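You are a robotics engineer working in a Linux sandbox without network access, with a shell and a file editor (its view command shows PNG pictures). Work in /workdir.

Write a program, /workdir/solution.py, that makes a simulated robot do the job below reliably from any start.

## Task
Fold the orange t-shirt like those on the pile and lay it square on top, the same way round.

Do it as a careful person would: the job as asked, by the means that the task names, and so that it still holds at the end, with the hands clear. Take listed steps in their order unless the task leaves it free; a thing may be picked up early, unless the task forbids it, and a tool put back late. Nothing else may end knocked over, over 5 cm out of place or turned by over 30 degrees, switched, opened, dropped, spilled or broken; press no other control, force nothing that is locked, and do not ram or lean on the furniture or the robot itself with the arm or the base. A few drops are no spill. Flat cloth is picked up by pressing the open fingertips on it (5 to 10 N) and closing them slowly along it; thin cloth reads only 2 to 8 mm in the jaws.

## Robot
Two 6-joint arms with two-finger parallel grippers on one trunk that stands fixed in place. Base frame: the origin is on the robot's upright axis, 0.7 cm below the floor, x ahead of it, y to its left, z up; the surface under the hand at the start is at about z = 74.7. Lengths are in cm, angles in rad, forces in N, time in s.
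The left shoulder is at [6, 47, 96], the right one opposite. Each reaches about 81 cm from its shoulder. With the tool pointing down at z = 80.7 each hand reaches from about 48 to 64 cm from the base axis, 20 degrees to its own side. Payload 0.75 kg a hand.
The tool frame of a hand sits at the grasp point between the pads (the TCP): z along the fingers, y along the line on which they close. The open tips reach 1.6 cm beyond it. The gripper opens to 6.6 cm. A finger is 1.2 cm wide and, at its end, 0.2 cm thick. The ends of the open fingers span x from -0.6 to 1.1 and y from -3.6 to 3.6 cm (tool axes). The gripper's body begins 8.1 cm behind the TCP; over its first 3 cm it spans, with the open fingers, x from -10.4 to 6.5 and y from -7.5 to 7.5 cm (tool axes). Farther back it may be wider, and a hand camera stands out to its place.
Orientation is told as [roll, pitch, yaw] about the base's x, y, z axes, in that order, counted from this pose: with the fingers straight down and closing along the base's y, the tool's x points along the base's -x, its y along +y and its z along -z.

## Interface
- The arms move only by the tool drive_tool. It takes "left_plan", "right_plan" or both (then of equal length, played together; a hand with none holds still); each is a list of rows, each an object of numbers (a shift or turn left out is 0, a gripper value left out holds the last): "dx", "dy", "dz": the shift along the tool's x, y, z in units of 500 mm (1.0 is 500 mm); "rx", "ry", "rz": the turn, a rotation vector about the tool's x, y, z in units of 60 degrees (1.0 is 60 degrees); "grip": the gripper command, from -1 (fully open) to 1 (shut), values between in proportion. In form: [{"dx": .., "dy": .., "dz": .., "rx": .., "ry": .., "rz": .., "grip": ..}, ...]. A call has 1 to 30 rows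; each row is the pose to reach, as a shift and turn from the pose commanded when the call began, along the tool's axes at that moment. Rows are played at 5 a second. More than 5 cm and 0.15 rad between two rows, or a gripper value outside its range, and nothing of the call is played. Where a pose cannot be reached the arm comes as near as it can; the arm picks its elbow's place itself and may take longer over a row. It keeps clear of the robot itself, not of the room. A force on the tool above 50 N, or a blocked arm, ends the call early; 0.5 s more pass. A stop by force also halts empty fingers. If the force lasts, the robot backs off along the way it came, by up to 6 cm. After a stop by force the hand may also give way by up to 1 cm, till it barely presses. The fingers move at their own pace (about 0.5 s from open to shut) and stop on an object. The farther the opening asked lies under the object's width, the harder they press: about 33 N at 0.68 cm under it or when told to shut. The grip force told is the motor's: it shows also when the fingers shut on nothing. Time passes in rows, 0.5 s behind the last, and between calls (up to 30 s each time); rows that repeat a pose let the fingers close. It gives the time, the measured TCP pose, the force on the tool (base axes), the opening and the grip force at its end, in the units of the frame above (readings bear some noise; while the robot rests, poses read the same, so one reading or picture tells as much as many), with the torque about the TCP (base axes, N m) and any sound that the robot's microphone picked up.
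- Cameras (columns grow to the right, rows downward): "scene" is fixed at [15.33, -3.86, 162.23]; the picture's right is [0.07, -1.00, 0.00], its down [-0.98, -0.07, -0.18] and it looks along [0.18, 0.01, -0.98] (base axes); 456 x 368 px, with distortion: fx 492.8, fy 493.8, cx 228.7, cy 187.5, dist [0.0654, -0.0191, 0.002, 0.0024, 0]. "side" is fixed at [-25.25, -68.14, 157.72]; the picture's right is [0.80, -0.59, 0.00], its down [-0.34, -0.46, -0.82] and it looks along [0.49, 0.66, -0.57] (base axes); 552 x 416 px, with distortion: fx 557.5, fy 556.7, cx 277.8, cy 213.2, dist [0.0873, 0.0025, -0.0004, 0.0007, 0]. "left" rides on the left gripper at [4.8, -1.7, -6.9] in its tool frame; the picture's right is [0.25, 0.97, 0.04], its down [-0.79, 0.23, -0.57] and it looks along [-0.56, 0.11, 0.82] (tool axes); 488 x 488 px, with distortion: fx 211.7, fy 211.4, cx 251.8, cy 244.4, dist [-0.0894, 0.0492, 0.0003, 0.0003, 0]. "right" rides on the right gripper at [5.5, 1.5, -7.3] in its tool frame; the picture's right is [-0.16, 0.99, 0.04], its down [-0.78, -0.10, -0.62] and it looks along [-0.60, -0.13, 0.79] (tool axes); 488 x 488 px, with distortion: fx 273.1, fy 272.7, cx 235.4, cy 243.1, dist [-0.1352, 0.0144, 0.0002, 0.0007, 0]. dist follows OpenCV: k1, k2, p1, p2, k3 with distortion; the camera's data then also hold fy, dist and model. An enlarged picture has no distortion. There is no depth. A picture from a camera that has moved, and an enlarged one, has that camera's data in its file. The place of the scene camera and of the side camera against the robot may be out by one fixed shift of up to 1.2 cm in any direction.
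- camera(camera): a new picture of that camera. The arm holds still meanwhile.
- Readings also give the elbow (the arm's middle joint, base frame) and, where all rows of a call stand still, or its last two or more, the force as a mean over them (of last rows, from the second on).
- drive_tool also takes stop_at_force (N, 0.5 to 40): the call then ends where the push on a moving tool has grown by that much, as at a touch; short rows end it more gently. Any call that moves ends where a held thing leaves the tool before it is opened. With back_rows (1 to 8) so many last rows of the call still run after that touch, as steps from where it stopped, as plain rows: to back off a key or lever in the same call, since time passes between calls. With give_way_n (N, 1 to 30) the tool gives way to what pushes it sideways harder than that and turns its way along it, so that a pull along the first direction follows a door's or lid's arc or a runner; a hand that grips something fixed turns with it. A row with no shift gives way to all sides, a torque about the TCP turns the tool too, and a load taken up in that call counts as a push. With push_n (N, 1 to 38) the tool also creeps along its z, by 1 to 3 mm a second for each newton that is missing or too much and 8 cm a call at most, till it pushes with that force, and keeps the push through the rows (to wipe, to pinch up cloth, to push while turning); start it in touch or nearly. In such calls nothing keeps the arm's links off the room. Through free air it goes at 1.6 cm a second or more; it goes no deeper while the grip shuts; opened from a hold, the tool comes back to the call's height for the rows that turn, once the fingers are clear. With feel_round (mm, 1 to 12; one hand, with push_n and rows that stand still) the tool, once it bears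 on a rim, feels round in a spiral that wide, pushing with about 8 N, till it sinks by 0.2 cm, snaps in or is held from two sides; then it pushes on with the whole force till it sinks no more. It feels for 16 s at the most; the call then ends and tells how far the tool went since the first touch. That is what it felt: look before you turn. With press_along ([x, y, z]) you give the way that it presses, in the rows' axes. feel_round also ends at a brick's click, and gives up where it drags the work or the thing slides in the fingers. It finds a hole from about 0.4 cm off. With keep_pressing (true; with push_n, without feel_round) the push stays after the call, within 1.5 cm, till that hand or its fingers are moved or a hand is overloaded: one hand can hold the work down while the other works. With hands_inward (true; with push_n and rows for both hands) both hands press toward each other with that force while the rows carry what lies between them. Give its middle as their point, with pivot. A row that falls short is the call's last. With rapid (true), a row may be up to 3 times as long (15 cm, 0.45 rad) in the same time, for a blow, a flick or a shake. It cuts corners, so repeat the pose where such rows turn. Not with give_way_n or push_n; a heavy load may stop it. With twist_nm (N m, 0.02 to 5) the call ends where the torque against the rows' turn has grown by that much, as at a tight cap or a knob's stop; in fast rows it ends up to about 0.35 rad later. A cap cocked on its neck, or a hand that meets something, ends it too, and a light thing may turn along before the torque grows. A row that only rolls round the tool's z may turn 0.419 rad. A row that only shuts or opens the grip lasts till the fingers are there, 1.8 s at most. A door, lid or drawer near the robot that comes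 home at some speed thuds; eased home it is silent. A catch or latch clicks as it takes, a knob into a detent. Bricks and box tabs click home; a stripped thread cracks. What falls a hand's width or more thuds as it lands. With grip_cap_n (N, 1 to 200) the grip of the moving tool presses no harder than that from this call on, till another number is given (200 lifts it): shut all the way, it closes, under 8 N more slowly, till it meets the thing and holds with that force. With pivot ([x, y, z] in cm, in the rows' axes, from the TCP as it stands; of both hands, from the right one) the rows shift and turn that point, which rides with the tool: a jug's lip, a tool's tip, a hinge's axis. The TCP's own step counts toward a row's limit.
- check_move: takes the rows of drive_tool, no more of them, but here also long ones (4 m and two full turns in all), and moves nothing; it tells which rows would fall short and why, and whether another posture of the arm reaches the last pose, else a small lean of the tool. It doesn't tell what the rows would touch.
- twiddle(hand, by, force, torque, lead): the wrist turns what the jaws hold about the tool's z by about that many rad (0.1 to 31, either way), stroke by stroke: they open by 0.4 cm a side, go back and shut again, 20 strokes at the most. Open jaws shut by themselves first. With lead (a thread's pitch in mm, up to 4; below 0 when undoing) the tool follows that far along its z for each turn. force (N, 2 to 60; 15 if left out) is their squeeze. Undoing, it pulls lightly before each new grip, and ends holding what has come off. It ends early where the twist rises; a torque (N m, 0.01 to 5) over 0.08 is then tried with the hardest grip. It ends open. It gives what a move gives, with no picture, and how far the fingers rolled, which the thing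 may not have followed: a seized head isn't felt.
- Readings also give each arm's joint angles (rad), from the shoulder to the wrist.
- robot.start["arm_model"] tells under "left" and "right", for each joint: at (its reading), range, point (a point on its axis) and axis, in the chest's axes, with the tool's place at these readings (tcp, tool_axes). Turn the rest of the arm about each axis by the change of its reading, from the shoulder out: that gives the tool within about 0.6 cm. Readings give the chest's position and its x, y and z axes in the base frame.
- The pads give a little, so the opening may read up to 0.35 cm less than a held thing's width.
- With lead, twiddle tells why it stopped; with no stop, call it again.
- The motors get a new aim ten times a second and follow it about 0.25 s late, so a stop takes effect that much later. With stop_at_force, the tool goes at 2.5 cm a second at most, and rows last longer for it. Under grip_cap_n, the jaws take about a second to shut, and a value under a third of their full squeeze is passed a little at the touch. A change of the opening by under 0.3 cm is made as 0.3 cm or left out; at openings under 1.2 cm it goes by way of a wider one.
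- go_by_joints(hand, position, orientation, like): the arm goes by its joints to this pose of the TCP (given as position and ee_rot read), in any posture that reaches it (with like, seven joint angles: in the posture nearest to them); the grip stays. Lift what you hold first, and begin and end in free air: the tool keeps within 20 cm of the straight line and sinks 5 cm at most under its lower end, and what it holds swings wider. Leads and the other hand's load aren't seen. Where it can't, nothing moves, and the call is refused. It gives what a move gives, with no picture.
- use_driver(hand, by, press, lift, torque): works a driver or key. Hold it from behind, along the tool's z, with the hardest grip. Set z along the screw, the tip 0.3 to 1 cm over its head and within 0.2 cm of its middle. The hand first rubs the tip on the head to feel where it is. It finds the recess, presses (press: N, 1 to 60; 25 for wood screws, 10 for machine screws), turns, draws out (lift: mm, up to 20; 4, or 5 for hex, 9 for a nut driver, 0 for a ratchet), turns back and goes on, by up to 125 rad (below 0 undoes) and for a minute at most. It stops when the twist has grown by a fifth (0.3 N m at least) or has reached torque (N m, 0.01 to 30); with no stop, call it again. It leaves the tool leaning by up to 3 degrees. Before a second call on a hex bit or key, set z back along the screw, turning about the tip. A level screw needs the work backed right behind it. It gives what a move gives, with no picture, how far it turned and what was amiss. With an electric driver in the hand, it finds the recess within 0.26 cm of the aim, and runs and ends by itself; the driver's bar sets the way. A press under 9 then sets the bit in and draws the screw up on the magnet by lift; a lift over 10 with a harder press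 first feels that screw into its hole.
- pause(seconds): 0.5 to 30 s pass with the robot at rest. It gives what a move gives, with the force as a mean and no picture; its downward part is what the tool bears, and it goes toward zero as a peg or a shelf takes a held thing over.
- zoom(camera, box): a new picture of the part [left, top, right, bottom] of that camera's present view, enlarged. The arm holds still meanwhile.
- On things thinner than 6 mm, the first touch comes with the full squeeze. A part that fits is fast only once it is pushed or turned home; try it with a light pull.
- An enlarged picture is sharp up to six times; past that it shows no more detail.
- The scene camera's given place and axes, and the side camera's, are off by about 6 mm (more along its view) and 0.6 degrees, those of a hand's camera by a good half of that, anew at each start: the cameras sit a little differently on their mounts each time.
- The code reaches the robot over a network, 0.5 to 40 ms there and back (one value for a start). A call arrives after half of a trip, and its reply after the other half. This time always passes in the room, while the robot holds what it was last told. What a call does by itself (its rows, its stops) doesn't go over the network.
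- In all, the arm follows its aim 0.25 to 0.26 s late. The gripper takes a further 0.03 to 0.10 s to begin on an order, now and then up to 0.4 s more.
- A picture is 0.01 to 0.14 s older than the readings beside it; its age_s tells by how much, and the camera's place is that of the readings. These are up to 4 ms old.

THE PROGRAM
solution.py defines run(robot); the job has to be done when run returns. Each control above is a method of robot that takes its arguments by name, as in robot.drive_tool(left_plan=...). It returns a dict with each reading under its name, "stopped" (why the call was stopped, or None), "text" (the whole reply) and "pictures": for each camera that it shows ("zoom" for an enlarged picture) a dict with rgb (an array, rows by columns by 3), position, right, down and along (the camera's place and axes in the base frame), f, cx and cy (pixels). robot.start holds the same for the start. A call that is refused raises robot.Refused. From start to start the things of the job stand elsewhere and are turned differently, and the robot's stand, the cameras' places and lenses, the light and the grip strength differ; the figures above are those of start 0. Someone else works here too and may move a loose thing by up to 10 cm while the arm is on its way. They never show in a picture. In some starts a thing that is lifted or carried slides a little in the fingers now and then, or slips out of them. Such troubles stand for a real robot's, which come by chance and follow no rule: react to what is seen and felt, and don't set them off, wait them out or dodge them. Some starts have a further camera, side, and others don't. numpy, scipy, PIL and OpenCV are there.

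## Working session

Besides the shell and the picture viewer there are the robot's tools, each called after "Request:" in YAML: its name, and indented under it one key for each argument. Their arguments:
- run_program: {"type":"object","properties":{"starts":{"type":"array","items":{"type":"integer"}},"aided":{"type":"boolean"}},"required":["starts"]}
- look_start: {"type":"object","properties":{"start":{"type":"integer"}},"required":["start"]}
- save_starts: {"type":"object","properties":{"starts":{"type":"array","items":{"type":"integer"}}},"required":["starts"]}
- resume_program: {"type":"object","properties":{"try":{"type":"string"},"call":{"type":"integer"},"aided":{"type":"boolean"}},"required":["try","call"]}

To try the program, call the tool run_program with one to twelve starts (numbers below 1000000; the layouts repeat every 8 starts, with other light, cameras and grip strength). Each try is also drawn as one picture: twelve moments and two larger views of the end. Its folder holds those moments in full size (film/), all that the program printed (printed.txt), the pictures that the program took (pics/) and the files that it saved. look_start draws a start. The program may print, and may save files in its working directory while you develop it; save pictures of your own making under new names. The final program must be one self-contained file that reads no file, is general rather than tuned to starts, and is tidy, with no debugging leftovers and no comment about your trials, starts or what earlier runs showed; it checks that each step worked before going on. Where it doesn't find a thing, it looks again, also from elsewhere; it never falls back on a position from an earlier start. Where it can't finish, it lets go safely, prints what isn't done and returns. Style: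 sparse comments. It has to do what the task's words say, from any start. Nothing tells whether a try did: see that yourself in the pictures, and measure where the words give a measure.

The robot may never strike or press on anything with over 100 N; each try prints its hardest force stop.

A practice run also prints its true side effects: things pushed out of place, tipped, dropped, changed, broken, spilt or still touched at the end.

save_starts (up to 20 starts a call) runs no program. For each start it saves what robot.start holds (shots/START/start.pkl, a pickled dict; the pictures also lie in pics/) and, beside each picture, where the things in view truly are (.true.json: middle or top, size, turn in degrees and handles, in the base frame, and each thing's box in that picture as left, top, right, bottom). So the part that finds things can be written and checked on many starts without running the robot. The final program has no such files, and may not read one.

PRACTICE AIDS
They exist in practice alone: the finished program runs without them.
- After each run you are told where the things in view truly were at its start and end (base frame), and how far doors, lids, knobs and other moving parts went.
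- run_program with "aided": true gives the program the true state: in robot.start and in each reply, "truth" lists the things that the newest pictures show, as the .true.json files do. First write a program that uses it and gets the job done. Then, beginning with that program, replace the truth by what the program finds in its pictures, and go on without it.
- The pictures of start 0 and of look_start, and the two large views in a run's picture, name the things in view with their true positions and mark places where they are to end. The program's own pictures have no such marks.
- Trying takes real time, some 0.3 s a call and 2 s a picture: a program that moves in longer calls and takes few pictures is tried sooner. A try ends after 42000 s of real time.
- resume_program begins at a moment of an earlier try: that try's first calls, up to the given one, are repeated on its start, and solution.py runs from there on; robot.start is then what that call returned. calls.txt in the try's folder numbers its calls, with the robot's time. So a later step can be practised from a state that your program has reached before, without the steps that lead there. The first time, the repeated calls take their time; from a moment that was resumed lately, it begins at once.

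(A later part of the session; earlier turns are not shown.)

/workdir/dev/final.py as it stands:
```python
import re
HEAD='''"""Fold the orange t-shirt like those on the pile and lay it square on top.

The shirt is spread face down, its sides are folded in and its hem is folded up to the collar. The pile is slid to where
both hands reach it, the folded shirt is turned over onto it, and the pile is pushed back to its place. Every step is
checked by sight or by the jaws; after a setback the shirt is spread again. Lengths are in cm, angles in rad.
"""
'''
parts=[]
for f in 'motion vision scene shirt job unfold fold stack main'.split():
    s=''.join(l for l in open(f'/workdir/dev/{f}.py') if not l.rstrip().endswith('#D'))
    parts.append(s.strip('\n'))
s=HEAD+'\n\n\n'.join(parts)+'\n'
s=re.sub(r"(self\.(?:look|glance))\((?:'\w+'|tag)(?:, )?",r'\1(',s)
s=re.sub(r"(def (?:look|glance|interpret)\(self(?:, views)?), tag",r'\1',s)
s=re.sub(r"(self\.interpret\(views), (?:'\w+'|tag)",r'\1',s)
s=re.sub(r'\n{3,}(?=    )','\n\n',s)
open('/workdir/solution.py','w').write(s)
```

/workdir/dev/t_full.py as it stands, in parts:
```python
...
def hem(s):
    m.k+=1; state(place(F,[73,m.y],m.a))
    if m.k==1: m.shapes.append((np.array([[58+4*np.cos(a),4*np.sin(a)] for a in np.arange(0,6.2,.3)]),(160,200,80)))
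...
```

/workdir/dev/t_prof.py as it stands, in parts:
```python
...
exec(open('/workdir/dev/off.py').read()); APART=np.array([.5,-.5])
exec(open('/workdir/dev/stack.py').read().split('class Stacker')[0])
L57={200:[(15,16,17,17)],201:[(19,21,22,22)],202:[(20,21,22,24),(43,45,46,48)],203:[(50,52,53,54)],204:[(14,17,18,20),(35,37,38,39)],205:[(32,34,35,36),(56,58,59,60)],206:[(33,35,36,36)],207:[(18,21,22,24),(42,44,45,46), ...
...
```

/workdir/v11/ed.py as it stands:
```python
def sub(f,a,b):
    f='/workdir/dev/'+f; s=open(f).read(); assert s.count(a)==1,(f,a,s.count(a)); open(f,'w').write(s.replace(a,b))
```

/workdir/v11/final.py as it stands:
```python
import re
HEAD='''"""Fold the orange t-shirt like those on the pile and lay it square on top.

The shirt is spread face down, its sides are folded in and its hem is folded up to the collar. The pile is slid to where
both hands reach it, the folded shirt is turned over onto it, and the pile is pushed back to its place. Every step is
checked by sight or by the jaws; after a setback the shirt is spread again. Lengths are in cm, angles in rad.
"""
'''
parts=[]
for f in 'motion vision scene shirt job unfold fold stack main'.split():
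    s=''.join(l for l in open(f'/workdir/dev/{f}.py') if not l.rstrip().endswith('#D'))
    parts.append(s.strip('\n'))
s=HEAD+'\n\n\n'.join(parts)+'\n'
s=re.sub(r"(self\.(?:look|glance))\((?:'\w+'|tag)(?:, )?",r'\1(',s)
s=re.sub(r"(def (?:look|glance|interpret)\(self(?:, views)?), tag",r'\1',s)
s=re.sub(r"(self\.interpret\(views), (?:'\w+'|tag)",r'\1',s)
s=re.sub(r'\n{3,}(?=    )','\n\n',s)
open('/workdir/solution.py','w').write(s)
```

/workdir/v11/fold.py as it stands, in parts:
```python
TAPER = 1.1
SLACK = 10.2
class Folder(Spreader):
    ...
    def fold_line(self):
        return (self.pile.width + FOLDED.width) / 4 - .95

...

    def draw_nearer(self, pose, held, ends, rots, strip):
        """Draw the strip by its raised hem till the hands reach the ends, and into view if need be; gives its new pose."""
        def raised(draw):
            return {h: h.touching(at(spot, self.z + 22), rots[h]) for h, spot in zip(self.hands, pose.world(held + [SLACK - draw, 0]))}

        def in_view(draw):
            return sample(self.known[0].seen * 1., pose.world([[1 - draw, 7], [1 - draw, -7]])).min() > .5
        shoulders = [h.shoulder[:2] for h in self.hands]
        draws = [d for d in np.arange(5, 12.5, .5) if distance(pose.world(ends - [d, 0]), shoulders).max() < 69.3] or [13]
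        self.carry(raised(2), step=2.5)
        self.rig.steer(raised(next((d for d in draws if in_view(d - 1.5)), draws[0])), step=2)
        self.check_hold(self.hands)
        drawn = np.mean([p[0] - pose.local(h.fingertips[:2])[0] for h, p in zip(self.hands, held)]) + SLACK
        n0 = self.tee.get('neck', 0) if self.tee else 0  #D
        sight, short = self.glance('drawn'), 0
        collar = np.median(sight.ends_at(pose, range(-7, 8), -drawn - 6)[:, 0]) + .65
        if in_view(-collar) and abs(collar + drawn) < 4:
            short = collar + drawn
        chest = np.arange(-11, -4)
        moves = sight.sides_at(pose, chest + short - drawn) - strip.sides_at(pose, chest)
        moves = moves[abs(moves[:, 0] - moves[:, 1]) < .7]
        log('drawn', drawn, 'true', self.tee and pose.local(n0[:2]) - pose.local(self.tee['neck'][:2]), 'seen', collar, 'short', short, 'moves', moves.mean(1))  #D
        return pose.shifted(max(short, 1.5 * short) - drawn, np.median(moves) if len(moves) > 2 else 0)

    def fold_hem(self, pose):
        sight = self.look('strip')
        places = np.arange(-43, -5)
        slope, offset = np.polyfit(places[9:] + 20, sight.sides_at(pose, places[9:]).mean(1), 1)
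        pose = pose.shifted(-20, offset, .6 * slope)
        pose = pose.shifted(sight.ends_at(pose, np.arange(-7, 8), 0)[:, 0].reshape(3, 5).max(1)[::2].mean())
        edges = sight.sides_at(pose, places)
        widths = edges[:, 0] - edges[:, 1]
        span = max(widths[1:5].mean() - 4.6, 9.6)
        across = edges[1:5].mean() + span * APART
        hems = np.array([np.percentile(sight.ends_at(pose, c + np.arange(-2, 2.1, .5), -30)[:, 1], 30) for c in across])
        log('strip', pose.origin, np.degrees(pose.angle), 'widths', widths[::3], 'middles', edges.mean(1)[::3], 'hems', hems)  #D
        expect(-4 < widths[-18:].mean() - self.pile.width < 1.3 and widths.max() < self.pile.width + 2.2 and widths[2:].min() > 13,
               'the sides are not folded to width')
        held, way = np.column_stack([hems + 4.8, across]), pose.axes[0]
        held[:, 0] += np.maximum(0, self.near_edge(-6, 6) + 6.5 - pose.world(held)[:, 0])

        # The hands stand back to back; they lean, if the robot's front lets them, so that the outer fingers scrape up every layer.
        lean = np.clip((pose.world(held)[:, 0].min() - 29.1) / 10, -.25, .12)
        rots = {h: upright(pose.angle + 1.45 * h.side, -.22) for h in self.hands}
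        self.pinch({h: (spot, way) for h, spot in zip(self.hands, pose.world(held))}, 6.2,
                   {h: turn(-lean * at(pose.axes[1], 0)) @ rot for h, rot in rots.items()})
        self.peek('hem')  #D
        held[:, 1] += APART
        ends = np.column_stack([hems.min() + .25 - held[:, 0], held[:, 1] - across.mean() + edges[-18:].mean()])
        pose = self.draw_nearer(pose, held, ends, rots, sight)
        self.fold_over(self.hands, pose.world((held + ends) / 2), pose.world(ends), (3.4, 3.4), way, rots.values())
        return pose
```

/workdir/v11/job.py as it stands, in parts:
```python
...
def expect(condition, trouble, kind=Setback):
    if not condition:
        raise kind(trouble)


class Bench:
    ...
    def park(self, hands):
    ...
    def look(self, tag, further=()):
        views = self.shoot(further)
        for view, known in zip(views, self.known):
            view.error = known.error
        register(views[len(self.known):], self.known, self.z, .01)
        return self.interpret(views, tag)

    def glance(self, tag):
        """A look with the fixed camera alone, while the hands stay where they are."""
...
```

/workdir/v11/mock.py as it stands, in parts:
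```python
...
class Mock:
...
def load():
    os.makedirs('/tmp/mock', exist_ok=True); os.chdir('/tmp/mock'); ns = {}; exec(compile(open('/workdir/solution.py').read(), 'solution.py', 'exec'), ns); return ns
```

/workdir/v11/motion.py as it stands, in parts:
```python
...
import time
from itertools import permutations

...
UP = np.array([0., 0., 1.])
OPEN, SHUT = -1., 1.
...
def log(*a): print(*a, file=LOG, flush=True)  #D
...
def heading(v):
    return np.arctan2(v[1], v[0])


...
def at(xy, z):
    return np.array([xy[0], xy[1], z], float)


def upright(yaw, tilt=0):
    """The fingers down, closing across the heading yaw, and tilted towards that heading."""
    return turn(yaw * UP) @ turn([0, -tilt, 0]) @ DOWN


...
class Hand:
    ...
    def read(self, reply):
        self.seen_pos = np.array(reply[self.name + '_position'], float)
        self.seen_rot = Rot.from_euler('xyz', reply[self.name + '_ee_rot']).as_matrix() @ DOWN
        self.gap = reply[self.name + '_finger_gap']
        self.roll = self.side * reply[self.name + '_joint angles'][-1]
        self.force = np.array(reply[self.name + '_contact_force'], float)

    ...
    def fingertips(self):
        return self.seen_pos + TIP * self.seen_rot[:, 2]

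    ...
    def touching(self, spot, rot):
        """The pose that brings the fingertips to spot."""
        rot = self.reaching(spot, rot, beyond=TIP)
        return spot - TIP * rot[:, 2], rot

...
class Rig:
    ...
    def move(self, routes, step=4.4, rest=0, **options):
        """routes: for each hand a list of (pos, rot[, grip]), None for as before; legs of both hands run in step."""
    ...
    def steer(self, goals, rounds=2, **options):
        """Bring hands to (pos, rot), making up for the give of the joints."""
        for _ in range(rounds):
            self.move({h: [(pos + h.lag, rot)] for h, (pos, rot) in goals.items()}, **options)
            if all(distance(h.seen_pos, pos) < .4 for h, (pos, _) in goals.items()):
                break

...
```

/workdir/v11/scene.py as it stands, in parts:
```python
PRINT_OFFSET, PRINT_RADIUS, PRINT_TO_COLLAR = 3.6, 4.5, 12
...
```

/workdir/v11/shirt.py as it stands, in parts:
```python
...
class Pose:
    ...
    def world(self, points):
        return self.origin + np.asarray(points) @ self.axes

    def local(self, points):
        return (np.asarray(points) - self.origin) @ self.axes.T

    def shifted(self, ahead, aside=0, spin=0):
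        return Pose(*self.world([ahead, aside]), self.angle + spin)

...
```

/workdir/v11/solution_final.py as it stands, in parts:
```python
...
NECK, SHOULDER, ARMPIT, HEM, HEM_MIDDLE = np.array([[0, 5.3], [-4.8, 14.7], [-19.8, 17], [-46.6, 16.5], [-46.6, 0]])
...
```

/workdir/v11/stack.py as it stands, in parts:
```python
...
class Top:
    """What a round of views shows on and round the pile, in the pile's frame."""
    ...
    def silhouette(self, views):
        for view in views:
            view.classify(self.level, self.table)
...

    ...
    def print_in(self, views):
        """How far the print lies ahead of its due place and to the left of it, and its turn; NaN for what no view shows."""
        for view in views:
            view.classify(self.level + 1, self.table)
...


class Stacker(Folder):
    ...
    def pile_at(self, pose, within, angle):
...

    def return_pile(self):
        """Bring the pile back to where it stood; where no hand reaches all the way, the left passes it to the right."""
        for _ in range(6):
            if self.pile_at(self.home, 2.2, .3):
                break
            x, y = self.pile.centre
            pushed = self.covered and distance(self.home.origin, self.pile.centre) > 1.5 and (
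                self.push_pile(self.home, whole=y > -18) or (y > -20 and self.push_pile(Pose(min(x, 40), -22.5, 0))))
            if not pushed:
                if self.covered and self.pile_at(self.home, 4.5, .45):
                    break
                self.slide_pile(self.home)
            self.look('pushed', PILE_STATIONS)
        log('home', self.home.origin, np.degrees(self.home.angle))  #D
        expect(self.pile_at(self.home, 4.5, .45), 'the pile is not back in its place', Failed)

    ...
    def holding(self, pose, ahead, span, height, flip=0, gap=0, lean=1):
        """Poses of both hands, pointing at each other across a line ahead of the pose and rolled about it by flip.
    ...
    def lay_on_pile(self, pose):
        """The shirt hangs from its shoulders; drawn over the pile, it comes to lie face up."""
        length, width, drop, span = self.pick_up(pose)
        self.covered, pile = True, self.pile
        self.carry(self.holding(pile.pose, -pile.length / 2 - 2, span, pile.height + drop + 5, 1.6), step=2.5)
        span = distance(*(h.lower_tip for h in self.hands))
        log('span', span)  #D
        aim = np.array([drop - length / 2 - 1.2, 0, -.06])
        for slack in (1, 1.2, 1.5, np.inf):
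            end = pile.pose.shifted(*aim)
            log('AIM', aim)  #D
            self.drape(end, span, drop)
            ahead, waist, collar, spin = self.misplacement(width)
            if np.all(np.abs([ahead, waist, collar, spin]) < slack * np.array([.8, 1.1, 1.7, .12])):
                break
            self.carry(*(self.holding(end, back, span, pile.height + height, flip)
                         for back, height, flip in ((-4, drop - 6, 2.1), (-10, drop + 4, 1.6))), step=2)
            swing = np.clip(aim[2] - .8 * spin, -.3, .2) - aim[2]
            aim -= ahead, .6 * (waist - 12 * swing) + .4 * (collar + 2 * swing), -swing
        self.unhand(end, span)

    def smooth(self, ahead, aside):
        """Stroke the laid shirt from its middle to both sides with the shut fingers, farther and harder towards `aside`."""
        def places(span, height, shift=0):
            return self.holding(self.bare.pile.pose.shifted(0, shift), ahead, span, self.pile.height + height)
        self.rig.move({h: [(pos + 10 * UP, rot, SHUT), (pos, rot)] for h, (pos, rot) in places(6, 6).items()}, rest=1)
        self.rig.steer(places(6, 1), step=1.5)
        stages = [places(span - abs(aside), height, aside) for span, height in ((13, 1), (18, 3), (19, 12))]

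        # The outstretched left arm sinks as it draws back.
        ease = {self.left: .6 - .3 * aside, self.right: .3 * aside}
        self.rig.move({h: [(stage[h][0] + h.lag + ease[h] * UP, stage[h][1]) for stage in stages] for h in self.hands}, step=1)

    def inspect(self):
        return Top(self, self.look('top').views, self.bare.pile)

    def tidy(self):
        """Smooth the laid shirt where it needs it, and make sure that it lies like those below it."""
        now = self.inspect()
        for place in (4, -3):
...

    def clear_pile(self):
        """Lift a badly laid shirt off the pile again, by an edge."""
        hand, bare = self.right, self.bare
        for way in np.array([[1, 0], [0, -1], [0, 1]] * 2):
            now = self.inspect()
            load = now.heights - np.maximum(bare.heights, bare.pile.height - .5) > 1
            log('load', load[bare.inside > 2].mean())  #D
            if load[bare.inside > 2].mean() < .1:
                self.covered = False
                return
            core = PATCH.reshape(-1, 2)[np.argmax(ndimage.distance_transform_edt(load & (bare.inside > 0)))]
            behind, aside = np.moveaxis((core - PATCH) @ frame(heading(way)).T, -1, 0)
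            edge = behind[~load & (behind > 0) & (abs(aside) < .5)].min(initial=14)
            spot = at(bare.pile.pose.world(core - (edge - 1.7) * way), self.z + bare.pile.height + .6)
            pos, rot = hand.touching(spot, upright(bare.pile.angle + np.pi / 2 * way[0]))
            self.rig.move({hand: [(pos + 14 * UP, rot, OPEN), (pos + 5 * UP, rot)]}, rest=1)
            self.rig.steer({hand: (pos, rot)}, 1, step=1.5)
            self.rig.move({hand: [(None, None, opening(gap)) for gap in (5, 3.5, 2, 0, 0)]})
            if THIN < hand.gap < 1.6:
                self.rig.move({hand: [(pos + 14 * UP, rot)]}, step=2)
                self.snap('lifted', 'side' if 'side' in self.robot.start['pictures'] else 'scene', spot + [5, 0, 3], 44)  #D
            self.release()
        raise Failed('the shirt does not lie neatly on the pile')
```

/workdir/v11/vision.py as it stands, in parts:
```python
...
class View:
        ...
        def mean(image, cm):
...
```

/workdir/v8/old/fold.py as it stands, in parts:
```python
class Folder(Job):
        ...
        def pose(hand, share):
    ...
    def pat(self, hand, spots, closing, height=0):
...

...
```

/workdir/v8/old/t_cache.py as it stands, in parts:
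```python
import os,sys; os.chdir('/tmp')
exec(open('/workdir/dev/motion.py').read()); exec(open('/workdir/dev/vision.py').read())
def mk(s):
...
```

View /workdir/m.png

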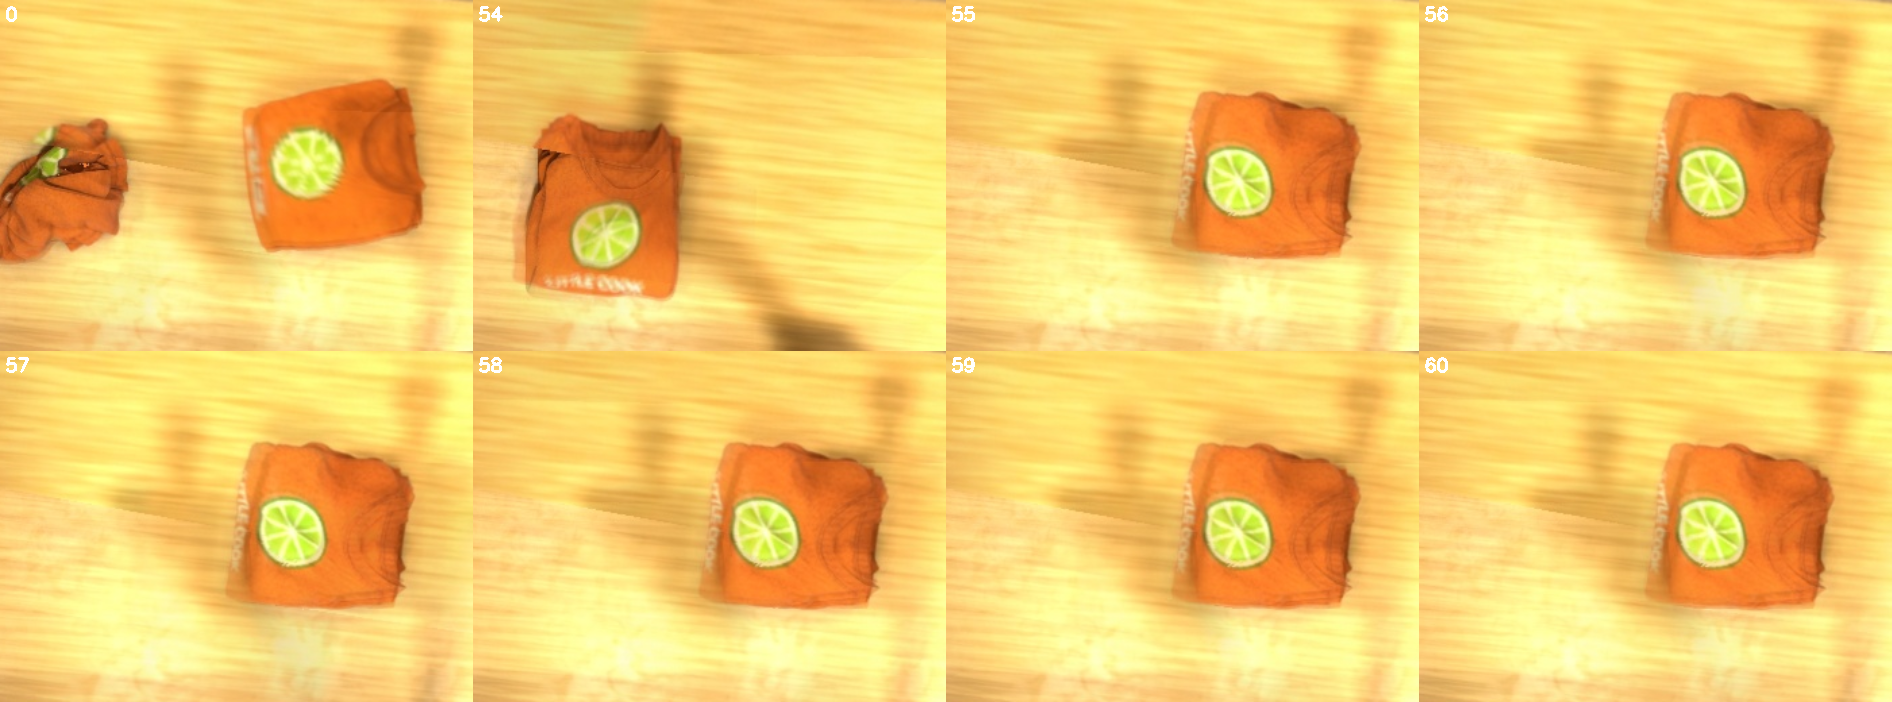

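```bash
cd /workdir/dev; PYTHONPATH=. python3 - <<'E'
from ed import sub
sub('fold.py','TAPER = 1.1','TAPER = 1.25')
sub('fold.py','/ 4 - .95','/ 4 - 1.2')
sub('fold.py','def draw_nearer(self, pose, held, ends, rots, strip):','def draw_nearer(self, pose, held, ends, rots, strip, lacking):')
sub('fold.py',"sight, short = self.glance('drawn'), 0","sight, short = self.glance('drawn'), np.clip(lacking, -1.2, .7) - .4")
sub('fold.py',"""        return pose.shifted(max(short, 1.5 * short) - drawn, np""","""
        # What the strip lacks in length was either in ripples, which the draw has pulled out, or is tucked in at the hem.
        tucked = max(0, lacking - short - .7)
        return pose.shifted(max(short, 1.5 * short) - .7 * tucked - drawn, np""")
sub('fold.py','hems.min() + .25 - held','hems.min() - held')
sub('fold.py','self.draw_nearer(pose, held, ends, rots, sight)','self.draw_nearer(pose, held, ends, rots, sight, hems.mean() - HEM[0] + 1.4)')
sub('stack.py','''        for _ in range(6):
            if self.pile_at(self.home, 2.2, .3):''','''        for within in (2.2, 2.5, 3.2, 3.5, 3.8, 4):
            if self.pile_at(self.home, within, .3):''')
sub('stack.py','''            if np.all(np.abs([ahead, waist, collar, spin]) < slack * np.array([.8, 1.1, 1.7, .12])):''','''            aside = .6 * waist + .4 * collar - .15
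            if np.all(np.abs([ahead, aside, spin]) < slack * np.array([.8, .7, .12])):''')
sub('stack.py','''.6 * (waist - 12 * swing) + .4 * (collar + 2 * swing), -swing''','''aside - 6.4 * swing, -swing''')
s=open('stack.py').read()
a,b=s.index('    def inspect(self):'),s.index('    def clear_pile(self):')
s=s[:a]+'''    def pat(self, now, allowed):
        """Pat the laid shirt's edges in with the open fingers where they jut out farther than allowed; False if none does."""
        hand, pile, cloth, patted = self.right, now.pile, now.silhouette(now.views), False
        for way, place in product(np.array([[0, -1], [1, 0], [0, 1], [-1, 0]]), (-5, 5)):
            side = pile.pose.shifted(*way * now.half, heading(way))
            out, along = side.local(pile.pose.world(cloth)).T
            jut = out[along * place > 0].max()
            if out.max() < allowed or jut < 1.2:
                continue
            log('pat', way, place, jut)  #D
            (start, rot), end = (hand.touching(at(side.world([gap, place]), self.z + pile.height - 1),
                                               upright(pile.angle + np.pi / 2 * abs(way[1]))) for gap in (jut + 2.8, 1))
            self.rig.move({hand: [(start + 10 * UP, rot, OPEN)]})
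            self.rig.steer({hand: (start, rot)}, 1, step=2.5)
            self.rig.steer({hand: end}, step=1)
            self.rig.move({hand: [(start + UP, rot), (start + 10 * UP, rot)]}, step=2.5)
            patted = True
        return patted

    def inspect(self):
        return Top(self, self.look('top').views, self.bare.pile)

    def tidy(self):
        """Pat and smooth the laid shirt where it needs it, and make sure that it lies like those below it."""
        pats, places = 3, [4, -3]
        while True:
            now = self.inspect()
            flaw = self.flaw(now)
            if pats and self.pat(now, 1.2 if flaw else 1.9):
                pats -= 1
            elif places and now.roughness > .23:
                (_, aside, spin), place = np.nan_to_num(now.print_in(now.views)), places.pop(0)
                self.smooth(place, np.clip(-.4 - aside - (place + PRINT_OFFSET) * spin, -2.2, 2.2))
            else:
                return expect(not flaw, flaw)

    def flaw(self, now):
        """What is amiss with the shirt on the pile, or None."""
        cloth, (ahead, aside, spin) = now.silhouette(now.views), now.print_in(now.views)
        thin, thick = np.percentile((now.heights - self.bare.heights)[now.inside > 2.8], [3, 99])
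        S = cloth; log('CHECK', S.max(0) - now.half, -S.min(0) - now.half, np.array([ahead, aside, spin, aside + 12 * spin]), np.array([thin, thick, now.roughness]))  #D
        spin, size = np.nan_to_num(spin), np.ptp(cloth, axis=0)
        checks = {
            'the print does not lie as on the pile': np.hypot(ahead, aside) < 2.5,
            'the shirt does not lie square': abs(spin) < .19 and abs(aside + PRINT_TO_COLLAR * spin) < 2.8,
            'the shirt sticks out from the pile': np.all(abs(cloth) < now.half + 2.4) and np.all(size < 2 * now.half + 3.2),
            'the hem sticks out beyond the collar': np.all(cloth[:, 0] < ahead + now.half[0] + 2.2),
            'the shirt does not lie evenly': .5 < thin and thick < 6.8 and now.roughness < .3}
        return next((flaw for flaw, fine in checks.items() if not fine), None)

'''+s[b:]
open('stack.py','w').write(s)
sub('motion.py','from itertools import permutations','from itertools import permutations, product')
E
python3 final.py; cat >> t_full.py <<'E'
E
cat > t_pat.py <<'E'
import sys; sys.path.insert(0,'/workdir/dev')
from mock import *
ns=load(); 
for c,a in (((40,-16),0),((42.5,-14),.2),((38,-18),-.2)):
    m=Mock(); j=ns['Job'](m); j.z=m.z; j.rig.floor=j.z-.6; j.park(j.hands)
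    class N: pass
    n=N(); n.pile=ns['Block'](c,a,22,19.2,4.8); n.half=np.array([11,9.6]); n.views=None; n.silhouette=lambda v: np.array([[s*13.5,t*12.5] for s in (1,-1) for t in (1,-1)])
    f=j.rig.steer
    def st(g,*a,**k): f(g,*a,**k); print(n.pile.pose.local(j.right.fingertips[:2]).round(1),round(j.right.fingertips[2]-j.z,1),round(np.degrees(np.arccos(-j.right.rot[2,2]))),end=' | ')
    j.rig.steer=st; t=m.clock; print(j.pat(n,1.9),m.clock-t); j.park(j.hands)
E
python3 t_pat.py; timeout 500 python3 t_full.py 2
```

```text
[ -5.  -15.3] 3.8 0 | [ -5.  -10.6] 3.8 0 | [  5.  -15.3] 3.8 0 | [  5.  -10.6] 3.8 0 | [16.3 -5. ] 3.8 0 | [12. -5.] 3.8 0 | [16.3  5. ] 3.8 8 | [12.  5.] 3.8 0 | [ 5.  15.3] 3.8 5 | [ 5.  10.6] 3.8 0 | [-5.  15.3] 3.8 0 | [-5.  10.6] 3.8 0 | [-15.1   5. ] 3.8 0 | [-12.   5.] 3.8 0 | [-15.1  -5. ] 3.8 0 | [-12.  -5.] 3.8 0 | True 52.00000000000001
layout 2
  make_room  fold_onto_pile  fold_onto_pile  fold_onto_pile  change_hands  fold_onto_pile  fold_corners  fold_hem  bring_together  bring_together  bring_together  bring_together  inspect  inspect  inspectSetback: the shirt does not lie evenly
  inspect  inspect  fold_onto_pile  make_room  fold_onto_pile  fold_corners  fold_hem  bring_together  bring_together  bring_together  bring_together  inspect  inspect  inspect  return_pile/workdir/dev/t_pat.py:9: RuntimeWarning: invalid value encountered in arccos
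  def st(g,*a,**k): f(g,*a,**k); print(n.pile.pose.local(j.right.fingertips[:2]).round(1),round(j.right.fingertips[2]-j.z,1),round(np.degrees(np.arccos(-j.right.rot[2,2]))),end=' | ')
Traceback (most recent call last):
  File "/workdir/dev/t_pat.py", line 10, in <module>
    j.rig.steer=st; t=m.clock; print(j.pat(n,1.9),m.clock-t); j.park(j.hands)
                                     ~~~~~^^^^^^^
  File "solution.py", line 1585, in pat
    self.rig.steer({hand: (start, rot)}, 1, step=2.5)
    ~~~~~~~~~~~~~~^^^^^^^^^^^^^^^^^^^^^^^^^^^^^^^^^^^
  File "/workdir/dev/t_pat.py", line 9, in st
    def st(g,*a,**k): f(g,*a,**k); print(n.pile.pose.local(j.right.fingertips[:2]).round(1),round(j.right.fingertips[2]-j.z,1),round(np.degrees(np.arccos(-j.right.rot[2,2]))),end=' | ')
                                                                                                                               ~~~~~^^^^^^^^^^^^^^^^^^^^^^^^^^^^^^^^^^^^^^^^^^
ValueError: cannot convert float NaN to integer
```

```bash
cd /workdir/dev; PYTHONPATH=. python3 - <<'E'
from ed import sub
sub('stack.py','''    def smooth(self, ahead, aside):
        """Stroke the laid shirt from its middle to both sides with the shut fingers, farther and harder towards `aside`."""
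        def places(span, height, shift=0):
            return self.holding(self.bare.pile.pose.shifted(0, shift), ahead, span, self.pile.height + height)
''','''    def smooth(self, now, ahead):
        """Stroke the laid shirt from its middle to both sides, more to the side that centres it; False if it lies smooth."""
        def places(span, height, shift=0):
            return self.holding(now.pile.pose.shifted(0, shift), ahead, span, self.pile.height + height)
        if now.roughness < .23:
            return False
        _, offset, spin = np.nan_to_num(now.print_in(now.views))
        aside = np.clip(-.4 - offset - (ahead + PRINT_OFFSET) * spin, -2.2, 2.2)
''')
sub('stack.py','''for stage in stages] for h in self.hands}, step=1)

    def pat(self, now, allowed):
        """Pat the laid shirt's edges in with the open fingers where they jut out farther than allowed; False if none does."""
        hand, pile, cloth, patted = self.right, now.pile, now.silhouette(now.views), False
''','''for stage in stages] for h in self.hands}, step=1)
        return True

    def pat(self, now):
        """Pat the laid shirt's edges in with the open fingers where they jut out over the pile's; False if none does."""
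        hand, pile, cloth = self.right, now.pile, now.pile.pose.world(now.silhouette(now.views))
        allowed, patted = 1.4 if self.flaw(now) else 1.8, False
''')
sub('stack.py','''side.local(pile.pose.world(cloth)).T
            jut = out[along * place > 0].max()
            if out.max() < allowed or jut < 1.2:''','''side.local(cloth).T
            jut = out[along * place > 0].max(initial=0)
            if jut < 1.2 or not allowed < out.max() < 4.5:''')
s=open('stack.py').read()
a,b=s.index('        pats, places = 3'),s.index('    def flaw(self, now):')
s=s[:a]+'''        now = self.inspect()
        for step, *place in (self.pat,), (self.smooth, 4), (self.pat,), (self.smooth, -3), (self.pat,):
            if step(now, *place):
                now = self.inspect()
        flaw = self.flaw(now)
        expect(not flaw, flaw)

'''+s[b:]
open('stack.py','w').write(s)
E
python3 final.py; sed -i 's/np.arccos(-j.right.rot\[2,2\])/np.arccos(min(1,-j.right.rot[2,2]))/; s/    f=j.rig.steer/    j.flaw=lambda n: None; f=j.rig.steer/; s/j.pat(n,1.9)/j.pat(n)/' t_pat.py; python3 t_pat.py; timeout 500 python3 t_full.py 2; python3 -m pyflakes ../solution.py 2>&1 | head; grep -n "log(\|#D\|peek\|snap" ../solution.py; sed -n '/def smooth/,/def clear_pile/p' ../solution.py
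```

```text
[ -5.  -15.3] 3.8 0 | [ -5.  -10.6] 3.8 0 | [  5.  -15.3] 3.8 0 | [  5.  -10.6] 3.8 0 | [16.3 -5. ] 3.8 0 | [12. -5.] 3.8 0 | [16.3  5. ] 3.8 8 | [12.  5.] 3.8 0 | [ 5.  15.3] 3.8 5 | [ 5.  10.6] 3.8 0 | [-5.  15.3] 3.8 0 | [-5.  10.6] 3.8 0 | [-15.1   5. ] 3.8 0 | [-12.   5.] 3.8 0 | [-15.1  -5. ] 3.8 0 | [-12.  -5.] 3.8 0 | True 52.00000000000001
[ -5.  -15.3] 3.8 0 | [ -5.  -10.6] 3.8 0 | [  5.  -15.3] 3.8 0 | [  5.  -10.6] 3.8 0 | [16.3 -5. ] 3.8 8 | [12. -5.] 3.8 0 | [16.3  5. ] 3.8 18 | [12.  5.] 3.8 8 | [ 5.  15.3] 3.8 8 | [ 5.  10.6] 3.8 1 | [-5.  15.3] 3.8 0 | [-5.  10.6] 3.8 0 | [-16.3   5. ] 3.8 0 | [-12.   5.] 3.8 0 | [-16.3  -5. ] 3.8 0 | [-12.  -5.] 3.8 0 | True 52.400000000000006
[ -5.  -15.3] 3.8 0 | [ -5.  -10.6] 3.8 0 | [  5.  -15.3] 3.8 0 | [  5.  -10.6] 3.8 0 | [16.3 -5. ] 3.8 0 | [12. -5.] 3.8 0 | [16.3  5. ] 3.8 0 | [12.  5.] 3.8 0 | [ 5.  15.3] 3.8 0 | [ 5.  10.6] 3.8 0 | [-5.  15.3] 3.8 0 | [-5.  10.6] 3.8 0 | [-14.6   5.3] 3.8 0 | [-12.   5.] 3.8 0 | [-12.6  -4.3] 3.8 0 | [-12.  -5.] 3.8 0 | True 51.000000000000014
layout 2
  make_room  fold_onto_pile  fold_onto_pile  fold_onto_pile  change_hands  fold_onto_pile  fold_corners  fold_hem  bring_together  bring_together  bring_together  bring_together  inspect  inspect  inspectSetback: the shirt does not lie evenly
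  inspect  inspect  fold_onto_pile  make_room  fold_onto_pile  fold_corners  fold_hem  bring_together  bring_together  bring_together  bring_together  inspect  inspect  inspect  return_pile
python3.13: No module named pyflakes
329:        grey = np.log(rgb.mean(2) + 4)
357:        greys = [np.log(tile['rgb'][..., :2].sum(2, dtype='f4') + 8) for tile in self.tiles]
456:    logs = np.log(blur(rgb, .15) + 4)
492:    steps = sum(np.linalg.norm(np.gradient(blur(np.log(v.rgb + 4), .3), axis=(0, 1)), axis=(0, 3))
    def smooth(self, now, ahead):
        """Stroke the laid shirt from its middle to both sides, more to the side that centres it; False if it lies smooth."""
        def places(span, height, shift=0):
            return self.holding(now.pile.pose.shifted(0, shift), ahead, span, self.pile.height + height)
        if now.roughness < .23:
            return False
        _, offset, spin = np.nan_to_num(now.print_in(now.views))
        aside = np.clip(-.4 - offset - (ahead + PRINT_OFFSET) * spin, -2.2, 2.2)
        self.rig.move({h: [(pos + 10 * UP, rot, SHUT), (pos, rot)] for h, (pos, rot) in places(6, 6).items()}, rest=1)
        self.rig.steer(places(6, 1), step=1.5)
        stages = [places(span - abs(aside), height, aside) for span, height in ((13, 1), (18, 3), (19, 12))]

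        # The outstretched left arm sinks as it draws back.
        ease = {self.left: .6 - .3 * aside, self.right: .3 * aside}
        self.rig.move({h: [(stage[h][0] + h.lag + ease[h] * UP, stage[h][1]) for stage in stages] for h in self.hands}, step=1)
        return True

    def pat(self, now):
        """Pat the laid shirt's edges in with the open fingers where they jut out over the pile's; False if none does."""
        hand, pile, cloth = self.right, now.pile, now.pile.pose.world(now.silhouette(now.views))
        allowed, patted = 1.4 if self.flaw(now) else 1.8, False
        for way, place in product(np.array([[0, -1], [1, 0], [0, 1], [-1, 0]]), (-5, 5)):
            side = pile.pose.shifted(*way * now.half, heading(way))
            out, along = side.local(cloth).T
            jut = out[along * place > 0].max(initial=0)
            if jut < 1.2 or not allowed < out.max() < 4.5:
                continue
            (start, rot), end = (hand.touching(at(side.world([gap, place]), self.z + pile.height - 1),
                                               upright(pile.angle + np.pi / 2 * abs(way[1]))) for gap in (jut + 2.8, 1))
            self.rig.move({hand: [(start + 10 * UP, rot, OPEN)]})
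            self.rig.steer({hand: (start, rot)}, 1, step=2.5)
            self.rig.steer({hand: end}, step=1)
            self.rig.move({hand: [(start + UP, rot), (start + 10 * UP, rot)]}, step=2.5)
            patted = True
        return patted

    def inspect(self):
        return Top(self, self.look().views, self.bare.pile)

    def tidy(self):
        """Pat and smooth the laid shirt where it needs it, and make sure that it lies like those below it."""
        now = self.inspect()
        for step, *place in (self.pat,), (self.smooth, 4), (self.pat,), (self.smooth, -3), (self.pat,):
            if step(now, *place):
                now = self.inspect()
        flaw = self.flaw(now)
        expect(not flaw, flaw)

    def flaw(self, now):
        """What is amiss with the shirt on the pile, or None."""
        cloth, (ahead, aside, spin) = now.silhouette(now.views), now.print_in(now.views)
        thin, thick = np.percentile((now.heights - self.bare.heights)[now.inside > 2.8], [3, 99])
        spin, size = np.nan_to_num(spin), np.ptp(cloth, axis=0)
        checks = {
            'the print does not lie as on the pile': np.hypot(ahead, aside) < 2.5,
            'the shirt does not lie square': abs(spin) < .19 and abs(aside + PRINT_TO_COLLAR * spin) < 2.8,
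            'the shirt sticks out from the pile': np.all(abs(cloth) < now.half + 2.4) and np.all(size < 2 * now.half + 3.2),
            'the hem sticks out beyond the collar': np.all(cloth[:, 0] < ahead + now.half[0] + 2.2),
            'the shirt does not lie evenly': .5 < thin and thick < 6.8 and now.roughness < .3}
        return next((flaw for flaw, fine in checks.items() if not fine), None)

    def clear_pile(self):
```

```bash
cd /workdir/dev; PYTHONPATH=. python3 - <<'E'
from ed import sub
sub('stack.py','''            (start, rot), end = (hand.touching(at(side.world([gap, place]), self.z + pile.height - 1),
                                               upright(pile.angle + np.pi / 2 * abs(way[1]))) for gap in (jut + 2.8, 1))
''','''            rot, level = upright(pile.angle + np.pi / 2 * abs(way[1]), min(0, .2 * way[0])), self.z + pile.height - 1
            (start, rot), end = [hand.touching(at(side.world([gap, place]), level), rot) for gap in (jut + 2.8, 1)]
''')
E
python3 final.py; python3 t_pat.py | cut -c300-; mkdir -p ../v12; cp *.py ../v12/; cp ../solution.py ../v12/solution_final.py
```

```text
 ] 3.8 11 | [-12.  -5.] 3.8 11 | True 52.00000000000001
. ] 3.8 11 | [-12.  -5.] 3.8 11 | True 52.400000000000006
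7] 3.8 11 | [-12.  -5.] 3.8 11 | True 51.60000000000001
```

Request:
run_program:
  starts: [210,211,212,213,214,215,216,217,218,219,220,221]

```text
start 210: the program ran to its end; ended at 700 s after 637 calls; force stops 0; side effects: none; picture: runs/058_start210/film.png
truly, at the start (base frame, cm): orange t-shirt middle [48.5, 8.8, 76.8], its own corners (two of the hem, then the upper outer ends) [[40.3, 12.6, 73.9], [44.9, 7.5, 73.8], [47.3, 2.6, 73.8], [38.9, 19.5, 73.8]], the middle of its top edge [59.2, 7.5, 75.0], 19% lying open; folded orange t-shirt middle [41.8, -33.2, 78.6]; folded orange t-shirt middle [42.2, -33.7, 76.6]; folded orange t-shirt middle [42.1, -32.8, 74.7]
truly, at the end (base frame, cm): orange t-shirt middle [40.6, -33.3, 80.2], its own corners (two of the hem, then the upper outer ends) [[47.7, -24.2, 81.3], [50.8, -26.9, 81.5], [41.4, -40.0, 80.8], [35.6, -30.0, 80.8]], the middle of its top edge [49.0, -27.5, 81.3], 25% lying open; folded orange t-shirt middle [41.3, -33.4, 78.0]; folded orange t-shirt middle [41.7, -33.3, 76.1]; folded orange t-shirt middle [41.6, -32.0, 74.5]

start 211: the program ran to its end; ended at 1399 s after 1279 calls; force stops 0; side effects: none; picture: runs/058_start211/film.png
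truly, at the start (base frame, cm): orange t-shirt middle [43.2, -4.4, 77.4], its own corners (two of the hem, then the upper outer ends) [[35.9, -6.6, 74.2], [41.8, -4.7, 75.2], [45.5, -12.7, 74.1], [37.5, 5.4, 74.1]], the middle of its top edge [54.5, -9.6, 74.7], 17% lying open; folded orange t-shirt middle [47.0, -44.6, 78.9]; folded orange t-shirt middle [46.4, -44.7, 76.9]
truly, at the end (base frame, cm): orange t-shirt middle [45.2, -42.3, 80.5], its own corners (two of the hem, then the upper outer ends) [[46.7, -54.0, 81.1], [37.8, -54.4, 80.6], [46.8, -39.8, 81.8], [49.9, -37.6, 81.3]], the middle of its top edge [44.6, -53.6, 80.7], 25% lying open; folded orange t-shirt middle [44.6, -42.7, 78.1]; folded orange t-shirt middle [44.1, -43.2, 76.3]; folded orange t-shirt middle [44.6, -44.3, 74.8]
Setback: the shirt sticks out from the pile

start 212: the program ran to its end; ended at 685 s after 649 calls; force stops 0; side effects: none; picture: runs/058_start212/film.png
truly, at the start (base frame, cm): orange t-shirt middle [45.6, -8.2, 76.7], its own corners (two of the hem, then the upper outer ends) [[37.5, -8.2, 74.1], [39.8, -16.2, 74.3], [44.6, -17.0, 74.0], [40.2, 1.5, 74.0]], the middle of its top edge [56.5, -9.6, 75.2], 20% lying open; folded orange t-shirt middle [38.6, -38.0, 78.9]; folded orange t-shirt middle [39.0, -38.4, 76.8]; folded orange t-shirt middle [38.9, -37.6, 74.9]
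truly, at the end (base frame, cm): orange t-shirt middle [38.8, -37.7, 80.4], its own corners (two of the hem, then the upper outer ends) [[45.1, -27.6, 82.3], [49.3, -30.4, 81.6], [32.2, -39.2, 81.6], [36.0, -37.0, 78.8]], the middle of its top edge [44.9, -30.2, 82.6], 26% lying open; folded orange t-shirt middle [38.7, -37.5, 78.2]; folded orange t-shirt middle [39.2, -37.6, 76.4]; folded orange t-shirt middle [39.1, -36.7, 74.7]
Setback: an arm could not follow

start 213: the program ran to its end; ended at 674 s after 611 calls; force stops 0; side effects: none; picture: runs/058_start213/film.png
truly, at the start (base frame, cm): orange t-shirt middle [46.9, 9.9, 76.9], its own corners (two of the hem, then the upper outer ends) [[41.6, 13.6, 74.0], [47.7, 13.1, 75.9], [52.3, 3.9, 73.9], [41.3, 17.0, 73.9]], the middle of its top edge [58.8, 10.7, 74.0], 20% lying open; folded orange t-shirt middle [53.8, -19.8, 78.7]; folded orange t-shirt middle [53.7, -20.4, 76.7]; folded orange t-shirt middle [54.3, -19.7, 74.8]
truly, at the end (base frame, cm): orange t-shirt middle [53.2, -18.5, 80.3], its own corners (two of the hem, then the upper outer ends) [[63.6, -18.5, 80.8], [62.8, -21.6, 79.9], [56.0, -23.1, 80.1], [48.7, -11.7, 79.3]], the middle of its top edge [63.1, -19.6, 82.0], 24% lying open

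start 214: the program ran to its end; ended at 2109 s after 1922 calls; force stops 0; side effects: none; picture: runs/058_start214/film.png
truly, at the start (base frame, cm): orange t-shirt middle [45.7, 2.9, 76.5], its own corners (two of the hem, then the upper outer ends) [[43.1, -0.5, 74.3], [47.3, -4.7, 78.2], [45.1, -8.5, 73.4], [38.2, 10.2, 73.4]], the middle of its top edge [55.0, 0.5, 74.3], 17% lying open; folded orange t-shirt middle [50.9, -34.5, 78.2]
truly, at the end (base frame, cm): orange t-shirt middle [49.0, -34.8, 79.5], its own corners (two of the hem, then the upper outer ends) [[59.6, -32.9, 81.0], [57.9, -36.4, 79.5], [45.9, -30.8, 79.5], [43.1, -32.7, 79.2]], the middle of its top edge [60.3, -32.1, 81.3], 25% lying open; folded orange t-shirt middle [50.8, -33.6, 77.5]; folded orange t-shirt middle [51.1, -33.6, 75.7]
Setback: an arm could not follow
Setback: the shirt is not folded to size
Setback: a hand has no hold of the cloth

start 215: the program ran to its end; ended at 734 s after 675 calls; force stops 1, the hardest at 56 N; side effects: none; picture: runs/058_start215/film.png
truly, at the start (base frame, cm): orange t-shirt middle [39.3, 1.6, 76.5], its own corners (two of the hem, then the upper outer ends) [[33.2, 1.2, 73.3], [40.7, -3.5, 73.6], [42.7, -4.0, 73.3], [35.6, 7.8, 73.3]], the middle of its top edge [49.4, -0.1, 73.3], 17% lying open; folded orange t-shirt middle [42.7, -45.1, 78.1]; folded orange t-shirt middle [42.9, -45.6, 76.1]; folded orange t-shirt middle [43.0, -44.8, 74.1]
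truly, at the end (base frame, cm): orange t-shirt middle [41.0, -46.5, 80.2], its own corners (two of the hem, then the upper outer ends) [[50.6, -40.6, 80.8], [53.6, -45.0, 80.6], [36.1, -46.2, 80.6], [35.6, -48.0, 79.4]], the middle of its top edge [49.7, -40.3, 81.9], 25% lying open; folded orange t-shirt middle [42.6, -45.3, 77.6]; folded orange t-shirt middle [42.8, -46.2, 75.7]; folded orange t-shirt middle [42.8, -45.5, 74.0]
Setback: a hand has no hold of the cloth
Setback: a hand has no hold of the cloth
Setback: an arm could not follow

start 216: the program ran to its end; ended at 767 s after 710 calls; force stops 0; side effects: none; picture: runs/058_start216/film.png
truly, at the start (base frame, cm): orange t-shirt middle [36.0, -4.8, 77.7], its own corners (two of the hem, then the upper outer ends) [[29.8, -14.2, 75.1], [33.1, -11.2, 75.5], [38.4, -14.7, 74.8], [31.3, 5.5, 74.8]], the middle of its top edge [42.5, -12.8, 74.9], 20% lying open; folded orange t-shirt middle [49.4, -36.4, 79.6]; folded orange t-shirt middle [49.6, -36.9, 77.6]; folded orange t-shirt middle [49.8, -36.1, 75.7]
truly, at the end (base frame, cm): orange t-shirt middle [46.1, -38.0, 81.1], its own corners (two of the hem, then the upper outer ends) [[56.1, -32.9, 81.1], [53.7, -40.5, 80.7], [42.4, -37.7, 82.0], [47.8, -33.9, 80.3]], the middle of its top edge [56.8, -36.0, 81.1], 24% lying open; folded orange t-shirt middle [47.7, -38.5, 78.9]; folded orange t-shirt middle [48.1, -38.5, 77.1]; folded orange t-shirt middle [48.5, -37.5, 75.5]

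start 217: the program ran to its end; ended at 609 s after 558 calls; force stops 0; side effects: none; picture: runs/058_start217/film.png
truly, at the start (base frame, cm): orange t-shirt middle [43.9, 1.9, 77.3], its own corners (two of the hem, then the upper outer ends) [[42.5, -13.1, 75.9], [45.7, -8.1, 75.0], [44.4, -4.9, 74.8], [36.4, 12.9, 74.8]], the middle of its top edge [54.6, 3.9, 75.9], 23% lying open; folded orange t-shirt middle [48.4, -26.4, 79.7]; folded orange t-shirt middle [48.0, -26.9, 77.6]; folded orange t-shirt middle [48.8, -26.7, 75.7]
truly, at the end (base frame, cm): orange t-shirt middle [46.0, -24.6, 81.2], its own corners (two of the hem, then the upper outer ends) [[55.7, -29.5, 82.5], [55.6, -34.1, 81.7], [46.7, -19.3, 81.2], [41.3, -24.0, 80.4]], the middle of its top edge [55.6, -30.5, 83.0], 26% lying open; folded orange t-shirt middle [47.1, -25.5, 79.0]; folded orange t-shirt middle [46.9, -25.6, 77.2]; folded orange t-shirt middle [47.8, -25.2, 75.5]

start 218: the program ran to its end; ended at 1009 s after 919 calls; force stops 0; side effects: none; picture: runs/058_start218/film.png
truly, at the start (base frame, cm): orange t-shirt middle [48.5, 8.8, 76.8], its own corners (two of the hem, then the upper outer ends) [[40.3, 12.6, 73.9], [44.9, 7.5, 73.8], [47.3, 2.6, 73.8], [38.9, 19.5, 73.8]], the middle of its top edge [59.2, 7.5, 75.0], 19% lying open; folded orange t-shirt middle [41.8, -33.2, 78.6]; folded orange t-shirt middle [42.2, -33.7, 76.6]; folded orange t-shirt middle [42.1, -32.8, 74.7]
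truly, at the end (base frame, cm): orange t-shirt middle [40.9, -36.3, 80.5], its own corners (two of the hem, then the upper outer ends) [[50.4, -29.3, 79.8], [52.4, -39.6, 78.3], [46.5, -42.5, 81.4], [35.4, -33.3, 79.9]], the middle of its top edge [50.0, -29.4, 81.8], 25% lying open; folded orange t-shirt middle [41.4, -34.4, 78.1]; folded orange t-shirt middle [42.0, -34.6, 76.2]; folded orange t-shirt middle [42.0, -33.6, 74.5]
Setback: the sides are not folded to width

start 219: the program ran to its end; ended at 603 s after 544 calls; force stops 0; side effects: none; picture: runs/058_start219/film.png
truly, at the start (base frame, cm): orange t-shirt middle [43.2, -4.4, 77.4], its own corners (two of the hem, then the upper outer ends) [[35.9, -6.6, 74.2], [41.8, -4.7, 75.2], [45.5, -12.7, 74.1], [37.5, 5.4, 74.1]], the middle of its top edge [54.5, -9.6, 74.7], 17% lying open; folded orange t-shirt middle [47.0, -44.6, 78.9]; folded orange t-shirt middle [46.4, -44.7, 76.9]; folded orange t-shirt middle [47.1, -45.1, 74.9]
truly, at the end (base frame, cm): orange t-shirt middle [45.4, -40.8, 80.4], its own corners (two of the hem, then the upper outer ends) [[50.3, -52.6, 80.9], [42.7, -51.6, 81.4], [42.2, -42.8, 78.9], [49.4, -33.4, 80.3]], the middle of its top edge [44.6, -52.2, 80.5], 24% lying open; folded orange t-shirt middle [45.5, -42.1, 78.2]; folded orange t-shirt middle [45.0, -42.5, 76.4]; folded orange t-shirt middle [45.6, -43.4, 74.8]

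start 220: the program did not end by itself; ended at 456 s after 430 calls; force stops 0; side effects: tee pile was pushed out of place; picture: runs/058_start220/film.png
truly, at the start (base frame, cm): orange t-shirt middle [45.6, -8.2, 76.7], its own corners (two of the hem, then the upper outer ends) [[37.5, -8.3, 74.1], [39.8, -16.2, 74.3], [44.5, -17.0, 74.0], [40.2, 1.5, 74.0]], the middle of its top edge [56.4, -9.7, 75.2], 20% lying open; folded orange t-shirt middle [38.6, -38.0, 78.9]; folded orange t-shirt middle [39.0, -38.4, 76.8]; folded orange t-shirt middle [38.9, -37.6, 74.9]
truly, at the end (base frame, cm): orange t-shirt middle [39.0, -16.4, 80.6], its own corners (two of the hem, then the upper outer ends) [[49.0, -15.6, 81.0], [48.7, -20.4, 80.6], [33.7, -20.3, 80.6], [34.1, -8.9, 80.4]], the middle of its top edge [50.7, -18.3, 81.1], 24% lying open; folded orange t-shirt middle [40.1, -16.6, 78.2]; folded orange t-shirt middle [40.3, -17.2, 76.4]; folded orange t-shirt middle [41.1, -16.6, 74.7]

start 221: the program ran to its end; ended at 1263 s after 1200 calls; force stops 0; side effects: none; picture: runs/058_start221/film.png
truly, at the start (base frame, cm): orange t-shirt middle [46.9, 9.9, 76.9], its own corners (two of the hem, then the upper outer ends) [[41.6, 13.6, 74.0], [47.7, 13.1, 75.9], [52.3, 3.9, 73.9], [41.3, 17.0, 73.9]], the middle of its top edge [58.8, 10.7, 74.0], 20% lying open; folded orange t-shirt middle [53.8, -19.8, 78.7]; folded orange t-shirt middle [53.7, -20.4, 76.7]; folded orange t-shirt middle [54.3, -19.7, 74.8]
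truly, at the end (base frame, cm): orange t-shirt middle [53.9, -19.9, 80.5], its own corners (two of the hem, then the upper outer ends) [[65.2, -15.8, 80.9], [64.5, -23.0, 80.1], [51.1, -24.7, 80.7], [51.6, -14.3, 79.9]], the middle of its top edge [63.8, -18.5, 80.4], 23% lying open
Setback: the shirt sticks out from the pile
```

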